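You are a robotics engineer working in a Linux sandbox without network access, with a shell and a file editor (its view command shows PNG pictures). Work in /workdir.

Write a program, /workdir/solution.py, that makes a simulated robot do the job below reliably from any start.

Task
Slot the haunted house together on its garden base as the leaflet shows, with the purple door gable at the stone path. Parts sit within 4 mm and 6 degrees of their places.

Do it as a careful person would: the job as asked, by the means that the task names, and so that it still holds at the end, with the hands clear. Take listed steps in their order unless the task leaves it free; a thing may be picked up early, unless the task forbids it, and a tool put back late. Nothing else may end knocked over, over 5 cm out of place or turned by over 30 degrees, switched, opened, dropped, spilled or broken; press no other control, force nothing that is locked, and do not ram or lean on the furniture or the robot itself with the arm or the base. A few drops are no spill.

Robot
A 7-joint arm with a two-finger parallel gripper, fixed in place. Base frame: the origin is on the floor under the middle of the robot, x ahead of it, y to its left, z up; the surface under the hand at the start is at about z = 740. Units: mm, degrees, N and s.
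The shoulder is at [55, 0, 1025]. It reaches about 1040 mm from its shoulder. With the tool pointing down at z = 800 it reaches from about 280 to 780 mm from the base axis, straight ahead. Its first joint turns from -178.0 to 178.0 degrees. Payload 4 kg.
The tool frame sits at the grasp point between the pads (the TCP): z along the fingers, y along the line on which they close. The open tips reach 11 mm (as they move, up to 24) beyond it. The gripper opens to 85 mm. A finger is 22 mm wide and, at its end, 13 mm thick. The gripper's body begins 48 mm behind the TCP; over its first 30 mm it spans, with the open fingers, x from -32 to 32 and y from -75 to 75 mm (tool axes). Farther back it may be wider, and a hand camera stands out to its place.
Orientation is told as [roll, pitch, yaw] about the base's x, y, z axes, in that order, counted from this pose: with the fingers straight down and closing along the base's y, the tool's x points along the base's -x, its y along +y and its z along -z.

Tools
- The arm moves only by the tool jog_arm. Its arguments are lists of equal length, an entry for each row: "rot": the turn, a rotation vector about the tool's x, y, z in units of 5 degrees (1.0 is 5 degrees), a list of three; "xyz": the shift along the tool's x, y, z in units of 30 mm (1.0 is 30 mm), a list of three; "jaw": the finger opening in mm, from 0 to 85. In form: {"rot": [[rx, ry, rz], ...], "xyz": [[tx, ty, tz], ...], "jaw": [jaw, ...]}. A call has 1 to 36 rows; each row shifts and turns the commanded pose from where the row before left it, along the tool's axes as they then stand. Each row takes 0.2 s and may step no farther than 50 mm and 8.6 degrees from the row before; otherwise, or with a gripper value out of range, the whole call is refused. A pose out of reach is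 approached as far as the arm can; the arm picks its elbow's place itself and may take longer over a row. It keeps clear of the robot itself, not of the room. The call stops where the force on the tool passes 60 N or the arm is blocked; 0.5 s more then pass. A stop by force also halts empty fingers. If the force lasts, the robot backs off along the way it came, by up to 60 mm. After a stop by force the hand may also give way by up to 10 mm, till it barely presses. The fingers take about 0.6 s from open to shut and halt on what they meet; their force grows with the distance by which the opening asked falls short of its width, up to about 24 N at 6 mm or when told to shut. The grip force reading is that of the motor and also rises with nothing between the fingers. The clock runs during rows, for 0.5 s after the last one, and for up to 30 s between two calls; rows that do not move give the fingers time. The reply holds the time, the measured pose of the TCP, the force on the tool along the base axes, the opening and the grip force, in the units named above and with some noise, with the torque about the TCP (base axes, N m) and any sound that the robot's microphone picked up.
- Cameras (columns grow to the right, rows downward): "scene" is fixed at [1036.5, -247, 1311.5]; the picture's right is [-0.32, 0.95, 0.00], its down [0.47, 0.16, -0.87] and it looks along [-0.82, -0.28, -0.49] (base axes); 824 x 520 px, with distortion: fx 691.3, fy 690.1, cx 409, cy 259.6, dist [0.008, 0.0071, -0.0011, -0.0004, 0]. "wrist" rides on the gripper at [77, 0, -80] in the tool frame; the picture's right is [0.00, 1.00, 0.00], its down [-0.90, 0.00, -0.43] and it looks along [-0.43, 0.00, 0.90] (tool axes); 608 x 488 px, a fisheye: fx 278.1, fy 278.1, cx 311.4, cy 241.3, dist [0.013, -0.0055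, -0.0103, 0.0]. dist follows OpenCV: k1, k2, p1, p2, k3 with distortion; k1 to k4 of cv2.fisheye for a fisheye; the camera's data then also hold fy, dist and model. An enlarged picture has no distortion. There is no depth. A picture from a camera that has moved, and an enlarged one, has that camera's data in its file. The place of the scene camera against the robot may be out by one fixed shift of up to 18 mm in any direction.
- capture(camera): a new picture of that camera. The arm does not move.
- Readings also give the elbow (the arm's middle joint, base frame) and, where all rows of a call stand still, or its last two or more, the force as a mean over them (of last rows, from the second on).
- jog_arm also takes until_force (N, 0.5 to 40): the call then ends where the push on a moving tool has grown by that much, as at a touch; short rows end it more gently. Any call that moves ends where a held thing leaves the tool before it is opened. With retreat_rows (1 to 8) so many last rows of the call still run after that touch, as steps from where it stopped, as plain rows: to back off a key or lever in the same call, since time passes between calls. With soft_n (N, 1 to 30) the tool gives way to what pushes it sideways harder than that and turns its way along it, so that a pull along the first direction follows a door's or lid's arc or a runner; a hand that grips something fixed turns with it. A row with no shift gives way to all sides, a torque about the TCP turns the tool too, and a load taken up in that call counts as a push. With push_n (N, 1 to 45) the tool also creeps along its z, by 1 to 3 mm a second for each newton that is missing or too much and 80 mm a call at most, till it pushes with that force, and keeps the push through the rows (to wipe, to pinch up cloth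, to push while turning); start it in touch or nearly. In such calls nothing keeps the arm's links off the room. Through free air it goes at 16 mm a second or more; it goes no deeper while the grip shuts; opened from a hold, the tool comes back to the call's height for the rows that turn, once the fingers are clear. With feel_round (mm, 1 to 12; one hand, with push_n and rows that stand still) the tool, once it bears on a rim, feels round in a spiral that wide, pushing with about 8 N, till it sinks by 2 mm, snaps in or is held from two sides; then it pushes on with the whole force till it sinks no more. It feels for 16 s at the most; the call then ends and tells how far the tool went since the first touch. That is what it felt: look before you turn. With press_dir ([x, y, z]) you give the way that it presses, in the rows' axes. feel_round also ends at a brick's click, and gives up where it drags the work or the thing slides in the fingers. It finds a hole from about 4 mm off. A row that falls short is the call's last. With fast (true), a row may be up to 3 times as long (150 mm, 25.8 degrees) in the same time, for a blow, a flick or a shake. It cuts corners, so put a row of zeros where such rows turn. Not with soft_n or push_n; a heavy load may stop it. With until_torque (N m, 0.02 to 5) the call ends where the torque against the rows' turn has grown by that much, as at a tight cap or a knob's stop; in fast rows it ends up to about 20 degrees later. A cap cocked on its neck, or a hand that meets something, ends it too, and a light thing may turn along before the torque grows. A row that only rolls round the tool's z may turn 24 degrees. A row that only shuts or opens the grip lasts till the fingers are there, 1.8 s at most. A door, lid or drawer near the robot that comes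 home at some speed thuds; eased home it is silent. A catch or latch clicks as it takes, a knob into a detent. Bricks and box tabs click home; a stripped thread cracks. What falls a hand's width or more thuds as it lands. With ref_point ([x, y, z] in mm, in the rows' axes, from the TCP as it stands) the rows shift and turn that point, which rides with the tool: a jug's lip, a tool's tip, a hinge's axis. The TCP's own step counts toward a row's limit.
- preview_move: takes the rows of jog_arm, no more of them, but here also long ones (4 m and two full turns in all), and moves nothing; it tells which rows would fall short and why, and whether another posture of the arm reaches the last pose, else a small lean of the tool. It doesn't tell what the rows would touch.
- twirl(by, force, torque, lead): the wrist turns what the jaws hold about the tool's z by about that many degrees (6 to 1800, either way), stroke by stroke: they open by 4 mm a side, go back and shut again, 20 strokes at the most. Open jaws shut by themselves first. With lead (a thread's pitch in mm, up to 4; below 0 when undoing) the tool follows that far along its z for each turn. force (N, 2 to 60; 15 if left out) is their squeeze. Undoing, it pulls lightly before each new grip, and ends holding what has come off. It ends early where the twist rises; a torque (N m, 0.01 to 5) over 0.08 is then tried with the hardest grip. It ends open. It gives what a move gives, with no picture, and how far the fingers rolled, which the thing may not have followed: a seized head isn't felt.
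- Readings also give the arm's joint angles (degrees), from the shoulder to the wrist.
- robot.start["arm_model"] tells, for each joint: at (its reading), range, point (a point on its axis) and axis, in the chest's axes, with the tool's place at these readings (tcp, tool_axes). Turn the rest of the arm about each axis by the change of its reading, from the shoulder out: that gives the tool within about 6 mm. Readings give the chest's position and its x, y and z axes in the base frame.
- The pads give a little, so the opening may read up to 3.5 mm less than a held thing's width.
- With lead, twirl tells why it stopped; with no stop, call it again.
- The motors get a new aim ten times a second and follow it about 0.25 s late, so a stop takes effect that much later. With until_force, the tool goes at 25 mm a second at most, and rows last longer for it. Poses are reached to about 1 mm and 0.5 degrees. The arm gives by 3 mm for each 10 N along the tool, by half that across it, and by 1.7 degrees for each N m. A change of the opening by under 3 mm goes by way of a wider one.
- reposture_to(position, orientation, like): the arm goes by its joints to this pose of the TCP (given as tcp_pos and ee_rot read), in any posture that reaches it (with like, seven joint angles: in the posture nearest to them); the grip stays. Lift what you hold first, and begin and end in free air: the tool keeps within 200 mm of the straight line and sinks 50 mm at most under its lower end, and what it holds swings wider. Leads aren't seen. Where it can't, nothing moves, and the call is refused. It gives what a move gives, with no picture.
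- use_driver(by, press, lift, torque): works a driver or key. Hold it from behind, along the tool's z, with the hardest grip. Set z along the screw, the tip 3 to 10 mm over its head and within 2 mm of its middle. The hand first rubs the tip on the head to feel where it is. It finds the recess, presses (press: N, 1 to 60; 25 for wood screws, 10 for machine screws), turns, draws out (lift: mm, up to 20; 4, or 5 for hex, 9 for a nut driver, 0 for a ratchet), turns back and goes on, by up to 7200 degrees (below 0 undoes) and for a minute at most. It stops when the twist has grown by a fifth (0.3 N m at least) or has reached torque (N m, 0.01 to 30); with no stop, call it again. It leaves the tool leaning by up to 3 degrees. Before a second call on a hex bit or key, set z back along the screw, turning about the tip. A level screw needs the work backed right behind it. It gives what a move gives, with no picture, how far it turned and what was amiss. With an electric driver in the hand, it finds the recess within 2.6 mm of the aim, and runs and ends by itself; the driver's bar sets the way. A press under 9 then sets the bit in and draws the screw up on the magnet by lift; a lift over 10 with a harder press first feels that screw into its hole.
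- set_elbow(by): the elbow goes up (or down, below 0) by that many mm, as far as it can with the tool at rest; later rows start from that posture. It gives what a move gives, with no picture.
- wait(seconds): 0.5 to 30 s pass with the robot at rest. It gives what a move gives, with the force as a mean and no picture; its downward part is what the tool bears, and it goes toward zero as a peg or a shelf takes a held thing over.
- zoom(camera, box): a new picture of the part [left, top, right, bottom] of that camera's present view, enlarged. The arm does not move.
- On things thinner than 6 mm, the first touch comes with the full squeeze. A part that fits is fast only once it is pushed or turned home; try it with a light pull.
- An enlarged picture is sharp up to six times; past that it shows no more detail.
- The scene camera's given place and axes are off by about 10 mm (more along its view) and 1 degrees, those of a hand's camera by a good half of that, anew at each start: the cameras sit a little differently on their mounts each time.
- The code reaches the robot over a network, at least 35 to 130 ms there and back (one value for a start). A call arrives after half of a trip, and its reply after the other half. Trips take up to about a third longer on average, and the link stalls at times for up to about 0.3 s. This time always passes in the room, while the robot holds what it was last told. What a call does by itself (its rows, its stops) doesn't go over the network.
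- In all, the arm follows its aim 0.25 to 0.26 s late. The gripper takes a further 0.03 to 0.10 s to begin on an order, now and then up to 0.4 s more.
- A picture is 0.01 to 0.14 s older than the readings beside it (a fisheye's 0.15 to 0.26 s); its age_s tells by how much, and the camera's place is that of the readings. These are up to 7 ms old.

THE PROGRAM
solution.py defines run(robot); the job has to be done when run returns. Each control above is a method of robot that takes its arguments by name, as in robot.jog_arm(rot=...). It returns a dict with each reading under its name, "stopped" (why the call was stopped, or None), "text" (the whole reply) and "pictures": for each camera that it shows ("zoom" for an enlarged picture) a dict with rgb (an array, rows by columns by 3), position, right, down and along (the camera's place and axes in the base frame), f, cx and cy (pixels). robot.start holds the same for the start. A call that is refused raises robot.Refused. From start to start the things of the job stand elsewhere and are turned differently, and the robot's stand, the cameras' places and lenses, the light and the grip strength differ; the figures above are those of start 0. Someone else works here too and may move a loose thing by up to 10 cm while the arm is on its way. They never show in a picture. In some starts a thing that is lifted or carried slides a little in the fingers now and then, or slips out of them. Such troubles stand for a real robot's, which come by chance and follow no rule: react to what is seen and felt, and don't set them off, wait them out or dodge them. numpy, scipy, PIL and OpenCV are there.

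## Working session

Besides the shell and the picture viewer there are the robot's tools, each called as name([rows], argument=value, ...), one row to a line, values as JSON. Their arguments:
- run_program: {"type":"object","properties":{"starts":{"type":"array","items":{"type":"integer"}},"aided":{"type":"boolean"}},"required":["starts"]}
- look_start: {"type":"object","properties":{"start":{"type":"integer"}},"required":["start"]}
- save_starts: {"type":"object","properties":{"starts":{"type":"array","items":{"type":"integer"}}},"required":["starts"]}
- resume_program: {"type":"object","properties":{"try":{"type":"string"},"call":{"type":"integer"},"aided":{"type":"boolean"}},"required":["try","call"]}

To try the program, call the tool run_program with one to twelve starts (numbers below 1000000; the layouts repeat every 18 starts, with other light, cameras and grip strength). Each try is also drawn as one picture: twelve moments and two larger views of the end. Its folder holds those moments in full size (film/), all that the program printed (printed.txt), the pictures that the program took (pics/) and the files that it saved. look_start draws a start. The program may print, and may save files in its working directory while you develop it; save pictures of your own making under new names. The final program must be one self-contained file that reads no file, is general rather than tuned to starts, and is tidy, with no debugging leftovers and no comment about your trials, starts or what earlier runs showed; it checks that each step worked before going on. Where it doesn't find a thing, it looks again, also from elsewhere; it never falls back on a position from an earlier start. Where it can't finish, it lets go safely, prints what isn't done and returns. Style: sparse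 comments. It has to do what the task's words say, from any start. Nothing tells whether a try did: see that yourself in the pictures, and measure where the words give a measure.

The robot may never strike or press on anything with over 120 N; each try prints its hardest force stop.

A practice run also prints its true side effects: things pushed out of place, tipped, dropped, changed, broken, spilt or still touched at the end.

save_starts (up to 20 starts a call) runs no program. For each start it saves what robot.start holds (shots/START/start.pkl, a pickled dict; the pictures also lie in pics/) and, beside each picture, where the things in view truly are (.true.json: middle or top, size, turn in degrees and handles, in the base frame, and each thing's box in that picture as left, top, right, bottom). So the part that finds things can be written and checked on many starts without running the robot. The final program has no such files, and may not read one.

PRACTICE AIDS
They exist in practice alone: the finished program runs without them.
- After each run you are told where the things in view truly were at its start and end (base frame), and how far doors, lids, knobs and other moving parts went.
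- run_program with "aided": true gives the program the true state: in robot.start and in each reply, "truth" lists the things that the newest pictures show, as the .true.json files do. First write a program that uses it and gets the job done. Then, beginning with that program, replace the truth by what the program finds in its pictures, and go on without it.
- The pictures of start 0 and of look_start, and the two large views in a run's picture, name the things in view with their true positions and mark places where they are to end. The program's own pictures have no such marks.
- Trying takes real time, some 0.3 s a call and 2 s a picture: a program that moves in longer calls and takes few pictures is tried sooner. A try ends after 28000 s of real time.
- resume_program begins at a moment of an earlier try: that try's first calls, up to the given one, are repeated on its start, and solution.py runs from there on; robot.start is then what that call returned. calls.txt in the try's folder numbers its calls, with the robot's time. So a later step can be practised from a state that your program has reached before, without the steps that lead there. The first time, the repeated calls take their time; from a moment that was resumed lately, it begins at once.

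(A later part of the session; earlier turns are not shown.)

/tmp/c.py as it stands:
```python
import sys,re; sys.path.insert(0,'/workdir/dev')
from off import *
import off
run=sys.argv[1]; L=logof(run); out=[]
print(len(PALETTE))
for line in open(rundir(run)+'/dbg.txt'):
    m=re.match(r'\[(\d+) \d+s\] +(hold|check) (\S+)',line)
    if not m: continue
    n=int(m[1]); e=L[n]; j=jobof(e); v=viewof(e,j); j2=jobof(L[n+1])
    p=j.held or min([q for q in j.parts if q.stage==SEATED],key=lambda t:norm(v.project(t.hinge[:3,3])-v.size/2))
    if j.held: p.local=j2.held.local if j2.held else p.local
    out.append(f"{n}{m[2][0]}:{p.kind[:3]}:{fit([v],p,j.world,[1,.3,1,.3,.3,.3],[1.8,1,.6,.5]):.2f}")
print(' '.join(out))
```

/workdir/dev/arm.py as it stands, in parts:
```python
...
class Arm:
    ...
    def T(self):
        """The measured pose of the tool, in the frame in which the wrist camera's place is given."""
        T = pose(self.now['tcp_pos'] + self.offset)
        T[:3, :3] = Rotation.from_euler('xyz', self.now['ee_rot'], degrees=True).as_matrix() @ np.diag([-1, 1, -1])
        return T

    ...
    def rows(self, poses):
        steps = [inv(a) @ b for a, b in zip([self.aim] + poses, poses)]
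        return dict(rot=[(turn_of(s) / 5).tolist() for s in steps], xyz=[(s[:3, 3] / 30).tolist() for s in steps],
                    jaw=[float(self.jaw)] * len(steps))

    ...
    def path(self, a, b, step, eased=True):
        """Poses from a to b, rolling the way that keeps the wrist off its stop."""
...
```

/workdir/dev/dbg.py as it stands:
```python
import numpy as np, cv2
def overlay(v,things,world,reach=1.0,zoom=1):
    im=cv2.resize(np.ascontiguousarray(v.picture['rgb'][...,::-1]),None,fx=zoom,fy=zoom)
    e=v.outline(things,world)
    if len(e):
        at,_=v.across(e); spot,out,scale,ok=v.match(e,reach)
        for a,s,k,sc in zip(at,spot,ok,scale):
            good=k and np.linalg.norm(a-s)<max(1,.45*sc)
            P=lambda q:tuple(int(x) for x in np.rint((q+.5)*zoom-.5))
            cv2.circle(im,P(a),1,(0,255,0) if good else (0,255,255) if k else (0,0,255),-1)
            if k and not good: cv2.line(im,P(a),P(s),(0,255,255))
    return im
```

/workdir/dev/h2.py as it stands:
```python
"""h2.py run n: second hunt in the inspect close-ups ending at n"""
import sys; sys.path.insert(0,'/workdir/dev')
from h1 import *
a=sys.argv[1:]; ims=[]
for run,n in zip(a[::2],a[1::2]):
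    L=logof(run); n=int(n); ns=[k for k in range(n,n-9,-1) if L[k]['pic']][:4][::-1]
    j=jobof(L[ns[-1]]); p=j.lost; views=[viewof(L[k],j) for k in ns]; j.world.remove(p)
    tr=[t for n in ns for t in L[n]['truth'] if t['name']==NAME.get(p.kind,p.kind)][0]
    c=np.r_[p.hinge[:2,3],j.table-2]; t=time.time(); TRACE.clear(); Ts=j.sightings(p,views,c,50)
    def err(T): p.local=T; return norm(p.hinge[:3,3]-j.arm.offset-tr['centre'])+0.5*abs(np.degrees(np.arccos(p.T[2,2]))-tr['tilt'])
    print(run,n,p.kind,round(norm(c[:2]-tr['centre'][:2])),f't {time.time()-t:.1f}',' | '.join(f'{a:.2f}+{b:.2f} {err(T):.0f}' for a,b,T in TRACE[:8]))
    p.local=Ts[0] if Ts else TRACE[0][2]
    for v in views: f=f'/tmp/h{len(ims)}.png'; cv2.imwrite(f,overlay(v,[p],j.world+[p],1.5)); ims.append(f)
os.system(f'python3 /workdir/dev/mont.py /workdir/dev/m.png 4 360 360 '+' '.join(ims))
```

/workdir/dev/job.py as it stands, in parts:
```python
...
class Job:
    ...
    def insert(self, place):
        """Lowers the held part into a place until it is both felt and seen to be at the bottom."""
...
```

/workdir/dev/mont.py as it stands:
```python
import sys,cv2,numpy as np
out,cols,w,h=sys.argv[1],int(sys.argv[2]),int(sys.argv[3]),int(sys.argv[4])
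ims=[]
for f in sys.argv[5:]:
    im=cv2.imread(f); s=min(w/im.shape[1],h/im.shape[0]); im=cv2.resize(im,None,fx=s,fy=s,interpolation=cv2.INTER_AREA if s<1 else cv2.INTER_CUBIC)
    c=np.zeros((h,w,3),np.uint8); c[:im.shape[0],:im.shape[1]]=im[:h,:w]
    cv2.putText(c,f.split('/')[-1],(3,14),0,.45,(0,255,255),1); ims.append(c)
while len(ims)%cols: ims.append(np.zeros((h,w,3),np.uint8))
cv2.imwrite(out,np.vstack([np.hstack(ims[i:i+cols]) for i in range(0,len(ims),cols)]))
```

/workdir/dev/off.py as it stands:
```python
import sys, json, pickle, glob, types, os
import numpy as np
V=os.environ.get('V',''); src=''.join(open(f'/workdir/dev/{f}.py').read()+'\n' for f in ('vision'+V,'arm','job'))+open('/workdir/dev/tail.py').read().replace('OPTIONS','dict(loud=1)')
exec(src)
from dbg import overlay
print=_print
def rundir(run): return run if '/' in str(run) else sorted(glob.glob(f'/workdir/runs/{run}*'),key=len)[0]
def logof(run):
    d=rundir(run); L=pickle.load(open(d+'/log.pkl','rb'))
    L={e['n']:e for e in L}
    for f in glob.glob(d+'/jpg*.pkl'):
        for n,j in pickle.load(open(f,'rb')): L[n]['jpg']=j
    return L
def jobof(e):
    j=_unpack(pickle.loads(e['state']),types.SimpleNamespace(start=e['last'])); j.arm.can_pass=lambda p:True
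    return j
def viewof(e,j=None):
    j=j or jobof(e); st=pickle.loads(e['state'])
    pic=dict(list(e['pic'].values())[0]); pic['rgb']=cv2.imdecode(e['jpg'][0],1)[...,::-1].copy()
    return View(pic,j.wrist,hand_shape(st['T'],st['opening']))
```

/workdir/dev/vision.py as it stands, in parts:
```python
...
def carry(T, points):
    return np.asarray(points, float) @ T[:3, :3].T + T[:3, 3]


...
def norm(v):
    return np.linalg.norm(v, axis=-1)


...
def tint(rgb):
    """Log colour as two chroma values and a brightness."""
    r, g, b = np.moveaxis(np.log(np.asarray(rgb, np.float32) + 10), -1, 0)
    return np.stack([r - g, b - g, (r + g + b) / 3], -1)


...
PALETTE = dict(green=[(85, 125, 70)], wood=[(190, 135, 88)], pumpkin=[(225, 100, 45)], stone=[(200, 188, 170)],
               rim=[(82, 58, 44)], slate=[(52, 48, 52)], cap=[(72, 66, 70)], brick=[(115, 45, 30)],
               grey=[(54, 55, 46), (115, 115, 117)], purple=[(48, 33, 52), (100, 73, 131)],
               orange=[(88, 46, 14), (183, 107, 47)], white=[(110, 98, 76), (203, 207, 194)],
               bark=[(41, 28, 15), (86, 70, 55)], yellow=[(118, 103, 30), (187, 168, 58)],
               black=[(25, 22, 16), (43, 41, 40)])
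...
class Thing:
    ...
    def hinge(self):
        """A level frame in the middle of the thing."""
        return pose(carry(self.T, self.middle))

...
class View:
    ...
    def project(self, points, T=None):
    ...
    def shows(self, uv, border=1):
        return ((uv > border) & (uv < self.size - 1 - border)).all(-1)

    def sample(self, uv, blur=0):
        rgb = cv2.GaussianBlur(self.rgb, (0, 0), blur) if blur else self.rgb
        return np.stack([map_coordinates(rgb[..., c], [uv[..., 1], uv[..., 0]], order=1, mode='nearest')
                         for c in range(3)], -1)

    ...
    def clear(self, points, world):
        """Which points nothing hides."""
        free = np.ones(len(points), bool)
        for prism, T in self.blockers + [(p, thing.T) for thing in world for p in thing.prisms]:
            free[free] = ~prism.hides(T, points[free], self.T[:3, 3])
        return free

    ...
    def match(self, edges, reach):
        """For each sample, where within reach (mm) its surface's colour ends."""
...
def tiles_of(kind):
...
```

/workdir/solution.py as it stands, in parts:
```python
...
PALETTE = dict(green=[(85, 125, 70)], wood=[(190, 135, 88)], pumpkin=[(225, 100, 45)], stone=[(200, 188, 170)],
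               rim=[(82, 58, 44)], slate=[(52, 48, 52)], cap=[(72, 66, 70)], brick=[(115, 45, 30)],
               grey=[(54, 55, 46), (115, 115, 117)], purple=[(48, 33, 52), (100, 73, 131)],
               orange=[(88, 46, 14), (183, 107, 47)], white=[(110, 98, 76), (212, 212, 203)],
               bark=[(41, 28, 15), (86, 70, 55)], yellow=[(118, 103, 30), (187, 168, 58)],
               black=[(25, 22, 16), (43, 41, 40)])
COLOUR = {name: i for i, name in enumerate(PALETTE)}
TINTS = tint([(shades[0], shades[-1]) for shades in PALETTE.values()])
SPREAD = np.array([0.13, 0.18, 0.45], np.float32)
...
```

View /workdir/dev/m.png

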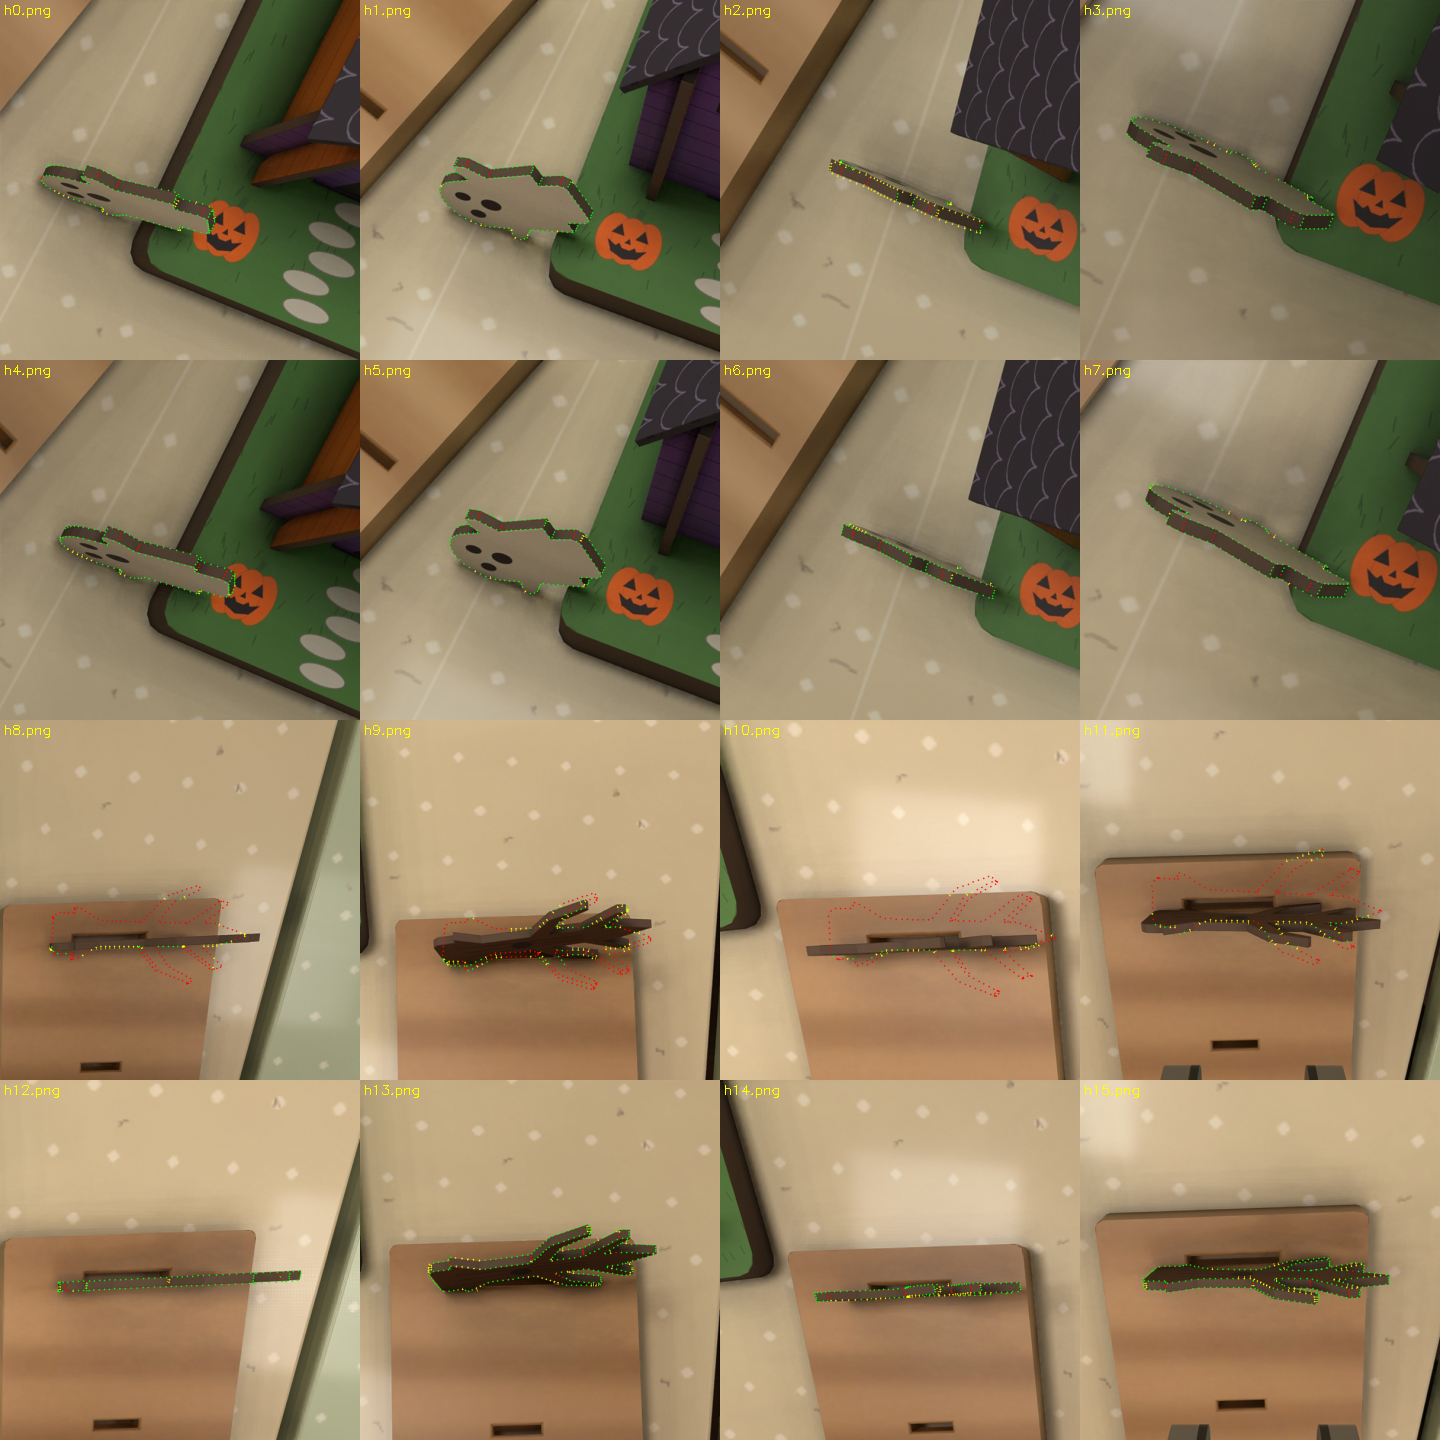

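```bash
cd /workdir; cat > dev/tints2.py <<'E'
import sys,re,collections; sys.path.insert(0,'/workdir/dev')
from off import *
D=collections.defaultdict(list); names=list(PALETTE)
for run in sys.argv[1:]:
    L=logof(run)
    for line in open(rundir(run)+'/dbg.txt'):
        m=re.match(r'\[(\d+) \d+s\] inspect (\D+) (\S+)',line)
        if not m or float(m[3])<0.6 or int(m[1])>600: continue
        n=int(m[1]); j=jobof(L[n+1]); 
        c=[q for q in j.parts if q.kind==m[2] and q.fallen]
        p=min(c,key=lambda q:norm(q.hinge[:3,3]-np.array(line.split('[')[2].split(']')[0].split(),float))); rows=tiles_of(p.kind)
        for k in [k for k in range(n,n-9,-1) if L[k]['pic']][:4]:
            v=viewof(L[k],j); P=carry(p.T,rows[:,:3]); N=rows[:,3:6]@p.T[:3,:3].T; N/=norm(N)[:,None]; s=v.T[:3,3]-P
            ok=((s*N).sum(1)/norm(s)>0.45)&v.shows(v.project(P),3); ok[ok]=v.clear(P[ok]+0.5*N[ok],j.world)
            t=(tint(v.sample(v.project(P),1))-j.wrist.cast)
            for c in np.unique(rows[ok,6]).astype(int):
                for lab,sel in (('up',N[:,2]>0.7),('side',N[:,2]<0.4)):
                    q=ok&(rows[:,6]==c)&sel
                    if q.sum()>1: D[names[c],lab].append(np.median(t[q],0))
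for k in sorted(D):
    a=np.array(D[k]); m=np.median(a,0); g=m[2]-(m[0]+m[1])/3
    print(k,len(a),(m/SPREAD).round(1),'sd',(1.48*np.median(abs(a-m),0)/SPREAD).round(2),'rgb',(np.exp([g+m[0],g,g+m[1]])-10).round(),'palette',(TINTS[COLOUR[k[0]]].astype(float)/SPREAD).round(1).tolist())
E
python3 dev/tints2.py 019_start109 019_start111 019_start113 019_start114 019_start115 019_start119 019_start121
```

```text
('bark', 'up') 40 [ 1.6 -1.1  9.4] sd [0.25 0.17 0.23] rgb [75. 59. 47.] palette [[2.3, -2.3, 8.0], [1.4, -1.2, 9.7]]
('black', 'up') 42 [ 0.2 -0.2  8.6] sd [0.14 0.06 0.25] rgb [40. 39. 37.] palette [[0.7, -1.2, 7.6], [0.3, -0.1, 8.8]]
('grey', 'side') 4 [ 0.2 -0.4  9.7] sd [0.05 0.07 0.05] rgb [73. 71. 65.] palette [[-0.1, -0.8, 9.2], [0.0, 0.1, 10.7]]
('grey', 'up') 28 [-0.1 -0.  10.7] sd [0.02 0.01 0.16] rgb [115. 116. 116.] palette [[-0.1, -0.8, 9.2], [0.0, 0.1, 10.7]]
('orange', 'up') 64 [ 4.  -3.7 10.4] sd [0.14 0.47 0.2 ] rgb [182. 104.  49.] palette [[4.3, -4.7, 8.7], [3.9, -4.0, 10.4]]
('purple', 'side') 1 [3.2 2.6 9.1] sd [0. 0. 0.] rgb [58. 35. 62.] palette [[2.3, 2.0, 8.9], [2.2, 2.9, 10.4]]
('purple', 'up') 4 [ 2.6  3.2 10.5] sd [0.03 0.02 0.06] rgb [104.  71. 135.] palette [[2.3, 2.0, 8.9], [2.2, 2.9, 10.4]]
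('rim', 'side') 33 [ 0.8 -1.4  8.3] sd [0.35 0.32 0.63] rgb [38. 33. 23.] palette [[2.3, -1.3, 9.4], [2.3, -1.3, 9.4]]
('rim', 'up') 20 [ 1.  -1.   9.1] sd [0.12 0.11 0.26] rgb [61. 52. 42.] palette [[2.3, -1.3, 9.4], [2.3, -1.3, 9.4]]
('white', 'up') 40 [-0.1 -0.5 11.6] sd [0.17 0.02 0.12] rgb [183. 184. 168.] palette [[0.8, -1.3, 10.3], [-0.1, -0.3, 11.9]]
('yellow', 'side') 4 [ 1.2 -6.6  9.7] sd [0.24 0.13 0.25] rgb [118.  98.  23.] palette [[1.0, -5.8, 9.8], [0.8, -5.3, 10.9]]
('yellow', 'up') 95 [ 0.8 -5.2 10.9] sd [0.14 0.36 0.18] rgb [191. 172.  62.] palette [[1.0, -5.8, 9.8], [0.8, -5.3, 10.9]]
```

```bash
cd /workdir; export OMP_NUM_THREADS=1 OPENBLAS_NUM_THREADS=1; python3 /tmp/c.py 019_start109 2>&1 | tail -1 | cut -c1-900; sed -i 's/rim=\[(82, 58, 44)\]/rim=[(38, 32, 22), (76, 62, 50)]/; s/(203, 207, 194)/(196, 198, 183)/; s/bark=\[(41, 28, 15), (86, 70, 55)\]/bark=[(41, 28, 15), (82, 65, 52)]/' dev/vision.py; python3 /tmp/c.py 019_start109 2>&1 | tail -1 | cut -c1-900;  (python3 dev/h2.py 019_start113 320 019_start119 350 019_start119 366 019_start119 374 > /tmp/a1.txt 2>&1 & ALL=1 K=ghost,tree python3 dev/h1.py 019_start113 019_start119 019_start121 > /tmp/a2.txt 2>&1; wait); cat /tmp/a1.txt /tmp/a2.txt | cut -c1-230
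```

```text
20h:win:0.93 22h:win:0.94 54h:doo:0.93 56h:doo:0.93 61h:doo:0.93 66h:doo:0.93 71c:doo:0.95 78h:sid:0.91 80h:sid:0.92 88h:sid:0.72 97h:sid:0.72 102c:sid:0.91 112h:sid:0.66 114h:sid:0.69 119h:sid:0.77 125h:sid:0.93 130c:sid:0.86 139h:roo:0.92 141h:roo:0.92 146h:roo:0.92 150h:roo:0.91 155c:doo:0.00 165h:gho:0.91 167h:gho:0.89 196h:gho:0.92 198h:gho:0.89 203h:gho:0.86 209h:gho:0.91 212h:gho:0.84 216h:gho:0.91 221c:gho:0.84 233h:tre:0.77 235h:tre:0.79 265h:tre:0.88 267h:tre:0.88 292h:tre:0.92 294h:tre:0.90 299h:tre:0.79 306h:tre:0.77 311c:tre:0.88
20h:win:0.93 22h:win:0.94 54h:doo:0.92 56h:doo:0.92 61h:doo:0.93 66h:doo:0.93 71c:doo:0.95 78h:sid:0.92 80h:sid:0.92 88h:sid:0.71 97h:sid:0.72 102c:sid:0.93 112h:sid:0.83 114h:sid:0.86 119h:sid:0.91 125h:sid:0.93 130c:sid:0.88 139h:roo:0.92 141h:roo:0.92 146h:roo:0.92 150h:roo:0.91 155c:doo:0.00 165h:gho:0.91 167h:gho:0.91 196h:gho:0.92 198h:gho:0.89 203h:gho:0.87 209h:gho:0.91 212h:gho:0.84 216h:gho:0.91 221c:gho:0.94 233h:tre:0.84 235h:tre:0.87 265h:tre:0.88 267h:tre:0.89 292h:tre:0.87 294h:tre:0.92 299h:tre:0.87 306h:tre:0.79 311c:tre:0.94
019_start113 320 ghost 10 t 18.8 0.70+0.24 2 | 0.36+0.14 32 | 0.24+0.08 19 | 0.38+0.07 38 | 0.24+0.07 29 | 0.24+0.03 16 | 0.26+0.02 58 | 0.20+0.01 47
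019_start119 350 tree 2 t 22.6 0.70+0.50 1 | 0.30+0.29 9 | 0.33+0.25 15 | 0.30+0.24 19 | 0.34+0.23 18 | 0.28+0.21 23 | 0.32+0.20 17 | 0.27+0.19 32
019_start119 366 tree 2 t 19.2 0.70+0.50 1 | 0.32+0.29 8 | 0.41+0.25 10 | 0.31+0.24 17 | 0.31+0.21 18 | 0.27+0.20 17 | 0.32+0.18 34 | 0.33+0.16 24
019_start119 374 tree 5 t 19.6 0.72+0.47 1 | 0.30+0.27 7 | 0.32+0.23 14 | 0.34+0.21 14 | 0.35+0.21 21 | 0.33+0.21 18 | 0.31+0.17 24 | 0.31+0.16 37
019_start113 306 ghost away 70 tilt 124 z 765.0 t 21.0 OK [ 1. 31.] 0.67+0.24 1 | 0.50+0.17 31 | 0.50+0.10 12 | 0.53+0.07 43 | 0.49+0.05 33 | 0.38+0.05 23 | 0.43+0.03 25 | 0.37+0.03 30
019_start113 388 tree away 50 tilt 73 z 759.0 t 16.8 OK [ 4. 11.] 0.78+0.65 4 | 0.46+0.52 11 | 0.32+0.48 22 | 0.05+0.65 121 | 0.20+0.65 131
019_start119 233 ghost away 41 tilt 107 z 752.0 t 14.3 OK [1. 1.] 0.88+0.84 1 | 0.87+0.65 1 | 0.45+0.64 18 | 0.87+0.63 1 | 0.30+0.58 27 | 0.14+0.84 113 | 0.29+0.84 296
019_start119 328 tree away 63 tilt 79 z 777.0 t 19.0 OK [ 2. 14.] 0.69+0.71 2 | 0.39+0.49 14 | 0.39+0.48 16 | 0.47+0.40 12 | 0.38+0.39 12 | 0.41+0.36 17 | 0.44+0.36 15 | 0.41+0.35 28
019_start121 248 ghost away 29 tilt 80 z 761.0 t 18.7 BAD [10. 20.] 0.42+0.17 10 | 0.41+0.11 20 | 0.21+0.10 28 | 0.22+0.09 29 | 0.23+0.09 15 | 0.17+0.09 31 | 0.18+0.09 23 | 0.19+0.09 18
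019_start121 287 tree away 66 tilt 91 z 766.0 t 17.8 OK [2. 8.] 0.65+0.83 2 | 0.44+0.52 9 | 0.46+0.51 8 | 0.40+0.47 16 | 0.47+0.44 17 | 0.42+0.41 15 | 0.37+0.38 13 | 0.37+0.37 14
5 6
```

```bash
cd /workdir; ls; wc -l dev/*.py; cat dev/mk.py; cat dev/tail.py
```

```text
__pycache__
dev
pics
runs
shots
solution.py
start0
   185 dev/arm.py
    11 dev/crop.py
    12 dev/dbg.py
    17 dev/drops.py
    34 dev/ev.py
    31 dev/exp_drag.py
    35 dev/fit1.py
    38 dev/fit2.py
    13 dev/fit3.py
    51 dev/h1.py
    14 dev/h2.py
    33 dev/head.py
   714 dev/job.py
   597 dev/job_v3.py
   653 dev/job_v4.py
   648 dev/job_v5.py
    30 dev/lib.py
    14 dev/llr.py
    13 dev/mk.py
     9 dev/mont.py
    20 dev/off.py
    44 dev/off_v2.py
    13 dev/reach.py
    10 dev/show.py
    21 dev/slip.py
    17 dev/survey.py
    11 dev/t1.py
    32 dev/t10.py
    30 dev/t11.py
    27 dev/t12.py
    26 dev/t13.py
     7 dev/t14.py
    16 dev/t15.py
    43 dev/t2.py
    63 dev/t3.py
    12 dev/t4.py
    23 dev/t5.py
    33 dev/t6.py
     7 dev/t7.py
    13 dev/t8.py
    23 dev/t9.py
   183 dev/tail.py
   514 dev/task.py
   425 dev/task_v1.py
   514 dev/task_v2.py
    26 dev/tints.py
    22 dev/tints2.py
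    11 dev/v1.py
    18 dev/v2.py
   626 dev/vision.py
   437 dev/vision_v2.py
   472 dev/vision_v3.py
   493 dev/vision_v4.py
   564 dev/vision_v5.py
   575 dev/vision_v6.py
    14 dev/why.py
  8537 total
#!/usr/bin/env python3
"""mk.py final | mk.py "dict(...)" [run call]"""
import sys,glob,pickle,zlib,base64,py_compile
src='\n\n'.join(open(f'/workdir/dev/{f}.py').read().strip()+'\n' for f in ('vision','arm','job'))
a=sys.argv[1:]
if a and a[0]=='final': src=''.join(l for l in src.splitlines(True) if '#DEBUG' not in l)
else:
    opt=eval(a[0]) if a else {}
    if len(a)>1:
        d=a[1] if '/' in a[1] else sorted(glob.glob(f'/workdir/runs/{a[1]}*'),key=len)[0]; L={e['n']:e for e in pickle.load(open(d+'/log.pkl','rb'))}
        n=int(a[2]); opt.update(n=n,state=base64.b64encode(zlib.compress(L[n+1]['state'])).decode())
    src+=open('/workdir/dev/tail.py').read().replace('OPTIONS',repr(opt))
open('/workdir/solution.py','w').write(src); py_compile.compile('/workdir/solution.py',doraise=True)


# ======== debugging only
import base64, pickle, time, traceback, zlib
np.set_printoptions(suppress=True, linewidth=200)
_LOG, _TXT, _JOB = [], [], []
_OPT = dict(OPTIONS)


def _pack(j):
    index = lambda t: 'arm' if t is j.arm else things.index(t) if t is not None else None
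    things = j.world + [p for p in j.parts if p not in j.world]
    place = lambda p: p and (index(p.stand), p.local, p.depth, p.stage)
    return dict(mount=j.wrist.mount, cast=j.wrist.cast, T=j.arm.T, opening=j.arm.now['opening'],
                arm={k: v for k, v in j.arm.__dict__.items() if k not in ('robot', 'now')},
                whole={k: v for k, v in j.whole.picture.items() if k != 'rgb'}, shape=j.whole.rgb.shape,
                things=[(t.kind, t.local, index(t.parent), t in j.world, (index(t.rack), t.slot, t.stage, t.fallen, t.misses) if isinstance(t, Part) else None) for t in things],
                table=j.table, back=j.back, lost=index(j.lost), held=index(j.held), grasp=j.grasp and tuple(j.grasp), origin=place(j.origin), first_hold=j.first_hold)


def _unpack(s, robot):
    j = Job.__new__(Job)
    j.robot, j.wrist, j.arm = robot, Camera(), Arm.__new__(Arm)
    j.arm.__dict__.update(s['arm'], robot=robot, now=robot.start)
    j.wrist.mount, j.wrist.cast, j.chance = s['mount'], s['cast'], np.random.default_rng(0)
    j.whole = View(dict(s['whole'], rgb=np.zeros(s['shape'])), j.wrist)
    things = [Part(k, l) if extra else Thing(k, l) for k, l, _, _, extra in s['things']]
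    get = lambda i: j.arm if i == 'arm' else things[i] if i is not None else None
    place = lambda p: p and Place(get(p[0]), *p[1:])
    for t, (_, _, parent, _, extra) in zip(things, s['things']):
        t.parent = get(parent)
        if extra:
            t.rack, t.slot, t.stage, t.fallen, t.misses = get(extra[0]), *(list(extra[1:]) + [0])[:4]
            t.misses = t.misses if isinstance(t.misses, int) else 0
            t.stage = min(t.stage, LOOSE)
    j.world, j.parts = [t for t, r in zip(things, s['things']) if r[3]], [t for t in things if isinstance(t, Part)]
    j.base, j.table, j.back, j.lost, j.held = things[0], s['table'], s['back'], get(s['lost']), get(s['held'])
    j.grasp, j.origin, j.first_hold = s['grasp'] and Grasp(*s['grasp']), place(s['origin']), s['first_hold']
    for k, v in _OPT.get('attrs', {}).items():
        setattr(j, k, v)
    return j


class _Spy:
    def __init__(self, robot):
        self._r, self.start, self.Refused, self.n, self.last = robot, robot.start, robot.Refused, _OPT.get('n', 0), robot.start

    def __getattr__(self, name):
        def call(**kw):
            state = pickle.dumps(_pack(_JOB[-1]))
            r = getattr(self._r, name)(**kw)
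            self.n += 1
            if 'tcp_pos' in r:
                self.last = r
            if r.get('stopped') and 'as much as was asked' not in r['stopped']:
                print('    !!', r['stopped'])
            for line in r['text'].split('\n'):
                if any(w in line for w in ('sound', 'heard', 'micro', 'thud', 'click')):
                    print('    !!', self.n, line[:250])
            _LOG.append(dict(state=state, n=self.n, name=name, kw=kw, last={k: v for k, v in self.last.items() if k not in ('pictures', 'text', 'truth')}, text=r['text'],
                             truth=r.get('truth'), jpg=[cv2.imencode('.jpg', p['rgb'][..., ::-1], [cv2.IMWRITE_JPEG_QUALITY, 93, cv2.IMWRITE_JPEG_SAMPLING_FACTOR, cv2.IMWRITE_JPEG_SAMPLING_FACTOR_444])[1] for p in r.get('pictures', {}).values()], pic={c: {k: v for k, v in p.items() if k != 'rgb'} for c, p in r.get('pictures', {}).items()}))
            return r
        return call


_NAMES = {'tree': 'bare tree', 'side': 'house side', 'roof': 'house roof'}


def hook(job, p):
    truth = _LOG[-1]['truth'] if _LOG else None
    mid = carry(p.T, p.middle)
    ts = [t for t in truth or [] if t['name'] == _NAMES.get(p.kind, p.kind)]
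    if ts:
        t = min(ts, key=lambda t: norm(mid - t['centre']))
        d = (mid - job.arm.offset - t['centre']) @ p.T[:3, :3]
        tilt = np.degrees(np.arccos(min(1, p.T[2, 2])))
        print('     truth: est-true', d.round(1), 'tilt est/true', round(tilt, 1), t['tilt'], '<<<<<' if norm(d) > 2.2 or abs(tilt - t['tilt']) > 1.6 else '')


_print = print
_spy = None


def print(*a):
    line = f'[{_spy.n if _spy else 0} {_spy.last.get("t", 0) if _spy else 0:.0f}s] ' + ' '.join(str(x) for x in a)
    _TXT.append(line)
    if _OPT.get('loud') or str(a[0]).startswith(('Setback', 'Setting', 'Stopped', 'Not in', 'The house', 'DROP')):
        _print(line)


def _sabotage(job):
    """Practice drops: lets go of a part at a chosen point."""
    drops = _OPT.get('drops')
    if not drops:
        return
    key = tuple(np.round(job.base.T[:2, 3]))
    rng = np.random.default_rng(int(abs(job.wrist.mount[0, 3]) * 1e4) + _OPT.get('seed', 0))
    kinds = [drops[rng.integers(len(drops))]] if _OPT.get('one') else list(drops)
    for kind in _OPT.get('skip', []):
        STEPS.remove(kind)
    if _OPT.get('one') == 'only':
        STEPS[:] = {'window gable': STEPS[:1], 'door gable': STEPS[:2], 'side': STEPS[:4], 'roof': STEPS[:5]}.get(kinds[0], kinds)
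    insert = job.insert

    def dropping(place):
        part, arm = job.held, job.arm
        if part.kind in kinds and place.stage == SEATED:
            kinds.remove(part.kind)
            a, b = arm.aim, place.stand.T @ place.local @ inv(part.local)
            legs = [(a, job.over(a)), (job.over(a), job.over(b)), (job.over(b), raised(b, place.depth + 12))]
            leg, t = _OPT.get('leg', rng.choice(3, p=(.25, .6, .15))), _OPT.get('t', rng.uniform(0.1, 0.9))
            for p, q in legs[:leg]:
                arm.travel(q)
            path = arm.path(*legs[leg], 10, eased=False)
            arm.travel(arm.drawn_in(path[int(t * len(path))] @ pose(turn=rng.normal(0, 2.5, 3))))
            print('DROP', part.kind, leg, round(t, 2), carry(part.T, (0, 0, 0)).round())
            arm.jaw = 12 + job.grasp.width
            arm.jog([arm.aim] * 5)
            arm.grip(0)
            job.check_grip()
        return insert(place)
    job.insert = dropping

    count = {}

    def skipping(name):
        f = getattr(job, name)

        def g(part):
            try:
                count[id(part)] = count.get(id(part), 0) + 1
                if count[id(part)] > 9:
                    raise Stuck('debug cap')
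                return f(part)
            except Stuck as trouble:
                kind = part.kind
                gone = {'window gable': [kind, 'side', 'roof'], 'door gable': [kind, 'side', 'roof'], 'side': [kind, 'roof']}.get(kind, [kind])
                STEPS[:] = [k for k in STEPS if k not in gone]
                job.lost = None
                print('DROP gave up', kind)
                raise Trouble(str(trouble))
        setattr(job, name, g)
    skipping('locate'), skipping('drag')


_init, _survey = Job.__init__, Job.survey


def _new_init(self, robot):
    _JOB.append(self)
    if 'state' in _OPT:
        self.__dict__.update(_unpack(pickle.loads(zlib.decompress(base64.b64decode(_OPT['state']))), robot).__dict__)
        self.arm.aim = self.arm.T
    else:
        _init(self, robot)


def _new_survey(self):
    if 'state' not in _OPT:
        _survey(self)
    if 'steps' in _OPT:
        STEPS[:] = _OPT['steps']
    _sabotage(self)


Job.__init__, Job.survey = _new_init, _new_survey
_run = run


def run(robot):
    global _spy
    _spy = _Spy(robot)
    t = time.time()
    try:
        _run(_spy)
    except Exception:
        print('Stopped', traceback.format_exc())
    finally:
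        for k in range(0, len(_LOG), 300):
            pickle.dump([(e['n'], e.pop('jpg')) for e in _LOG[k:k + 300]], open(f'jpg{k // 300}.pkl', 'wb'))
        pickle.dump(_LOG, open('log.pkl', 'wb'))
        open('dbg.txt', 'w').write('\n'.join(_TXT) + '\n')
        _print('real', round(time.time() - t), 'cpu', round(time.process_time()))
```

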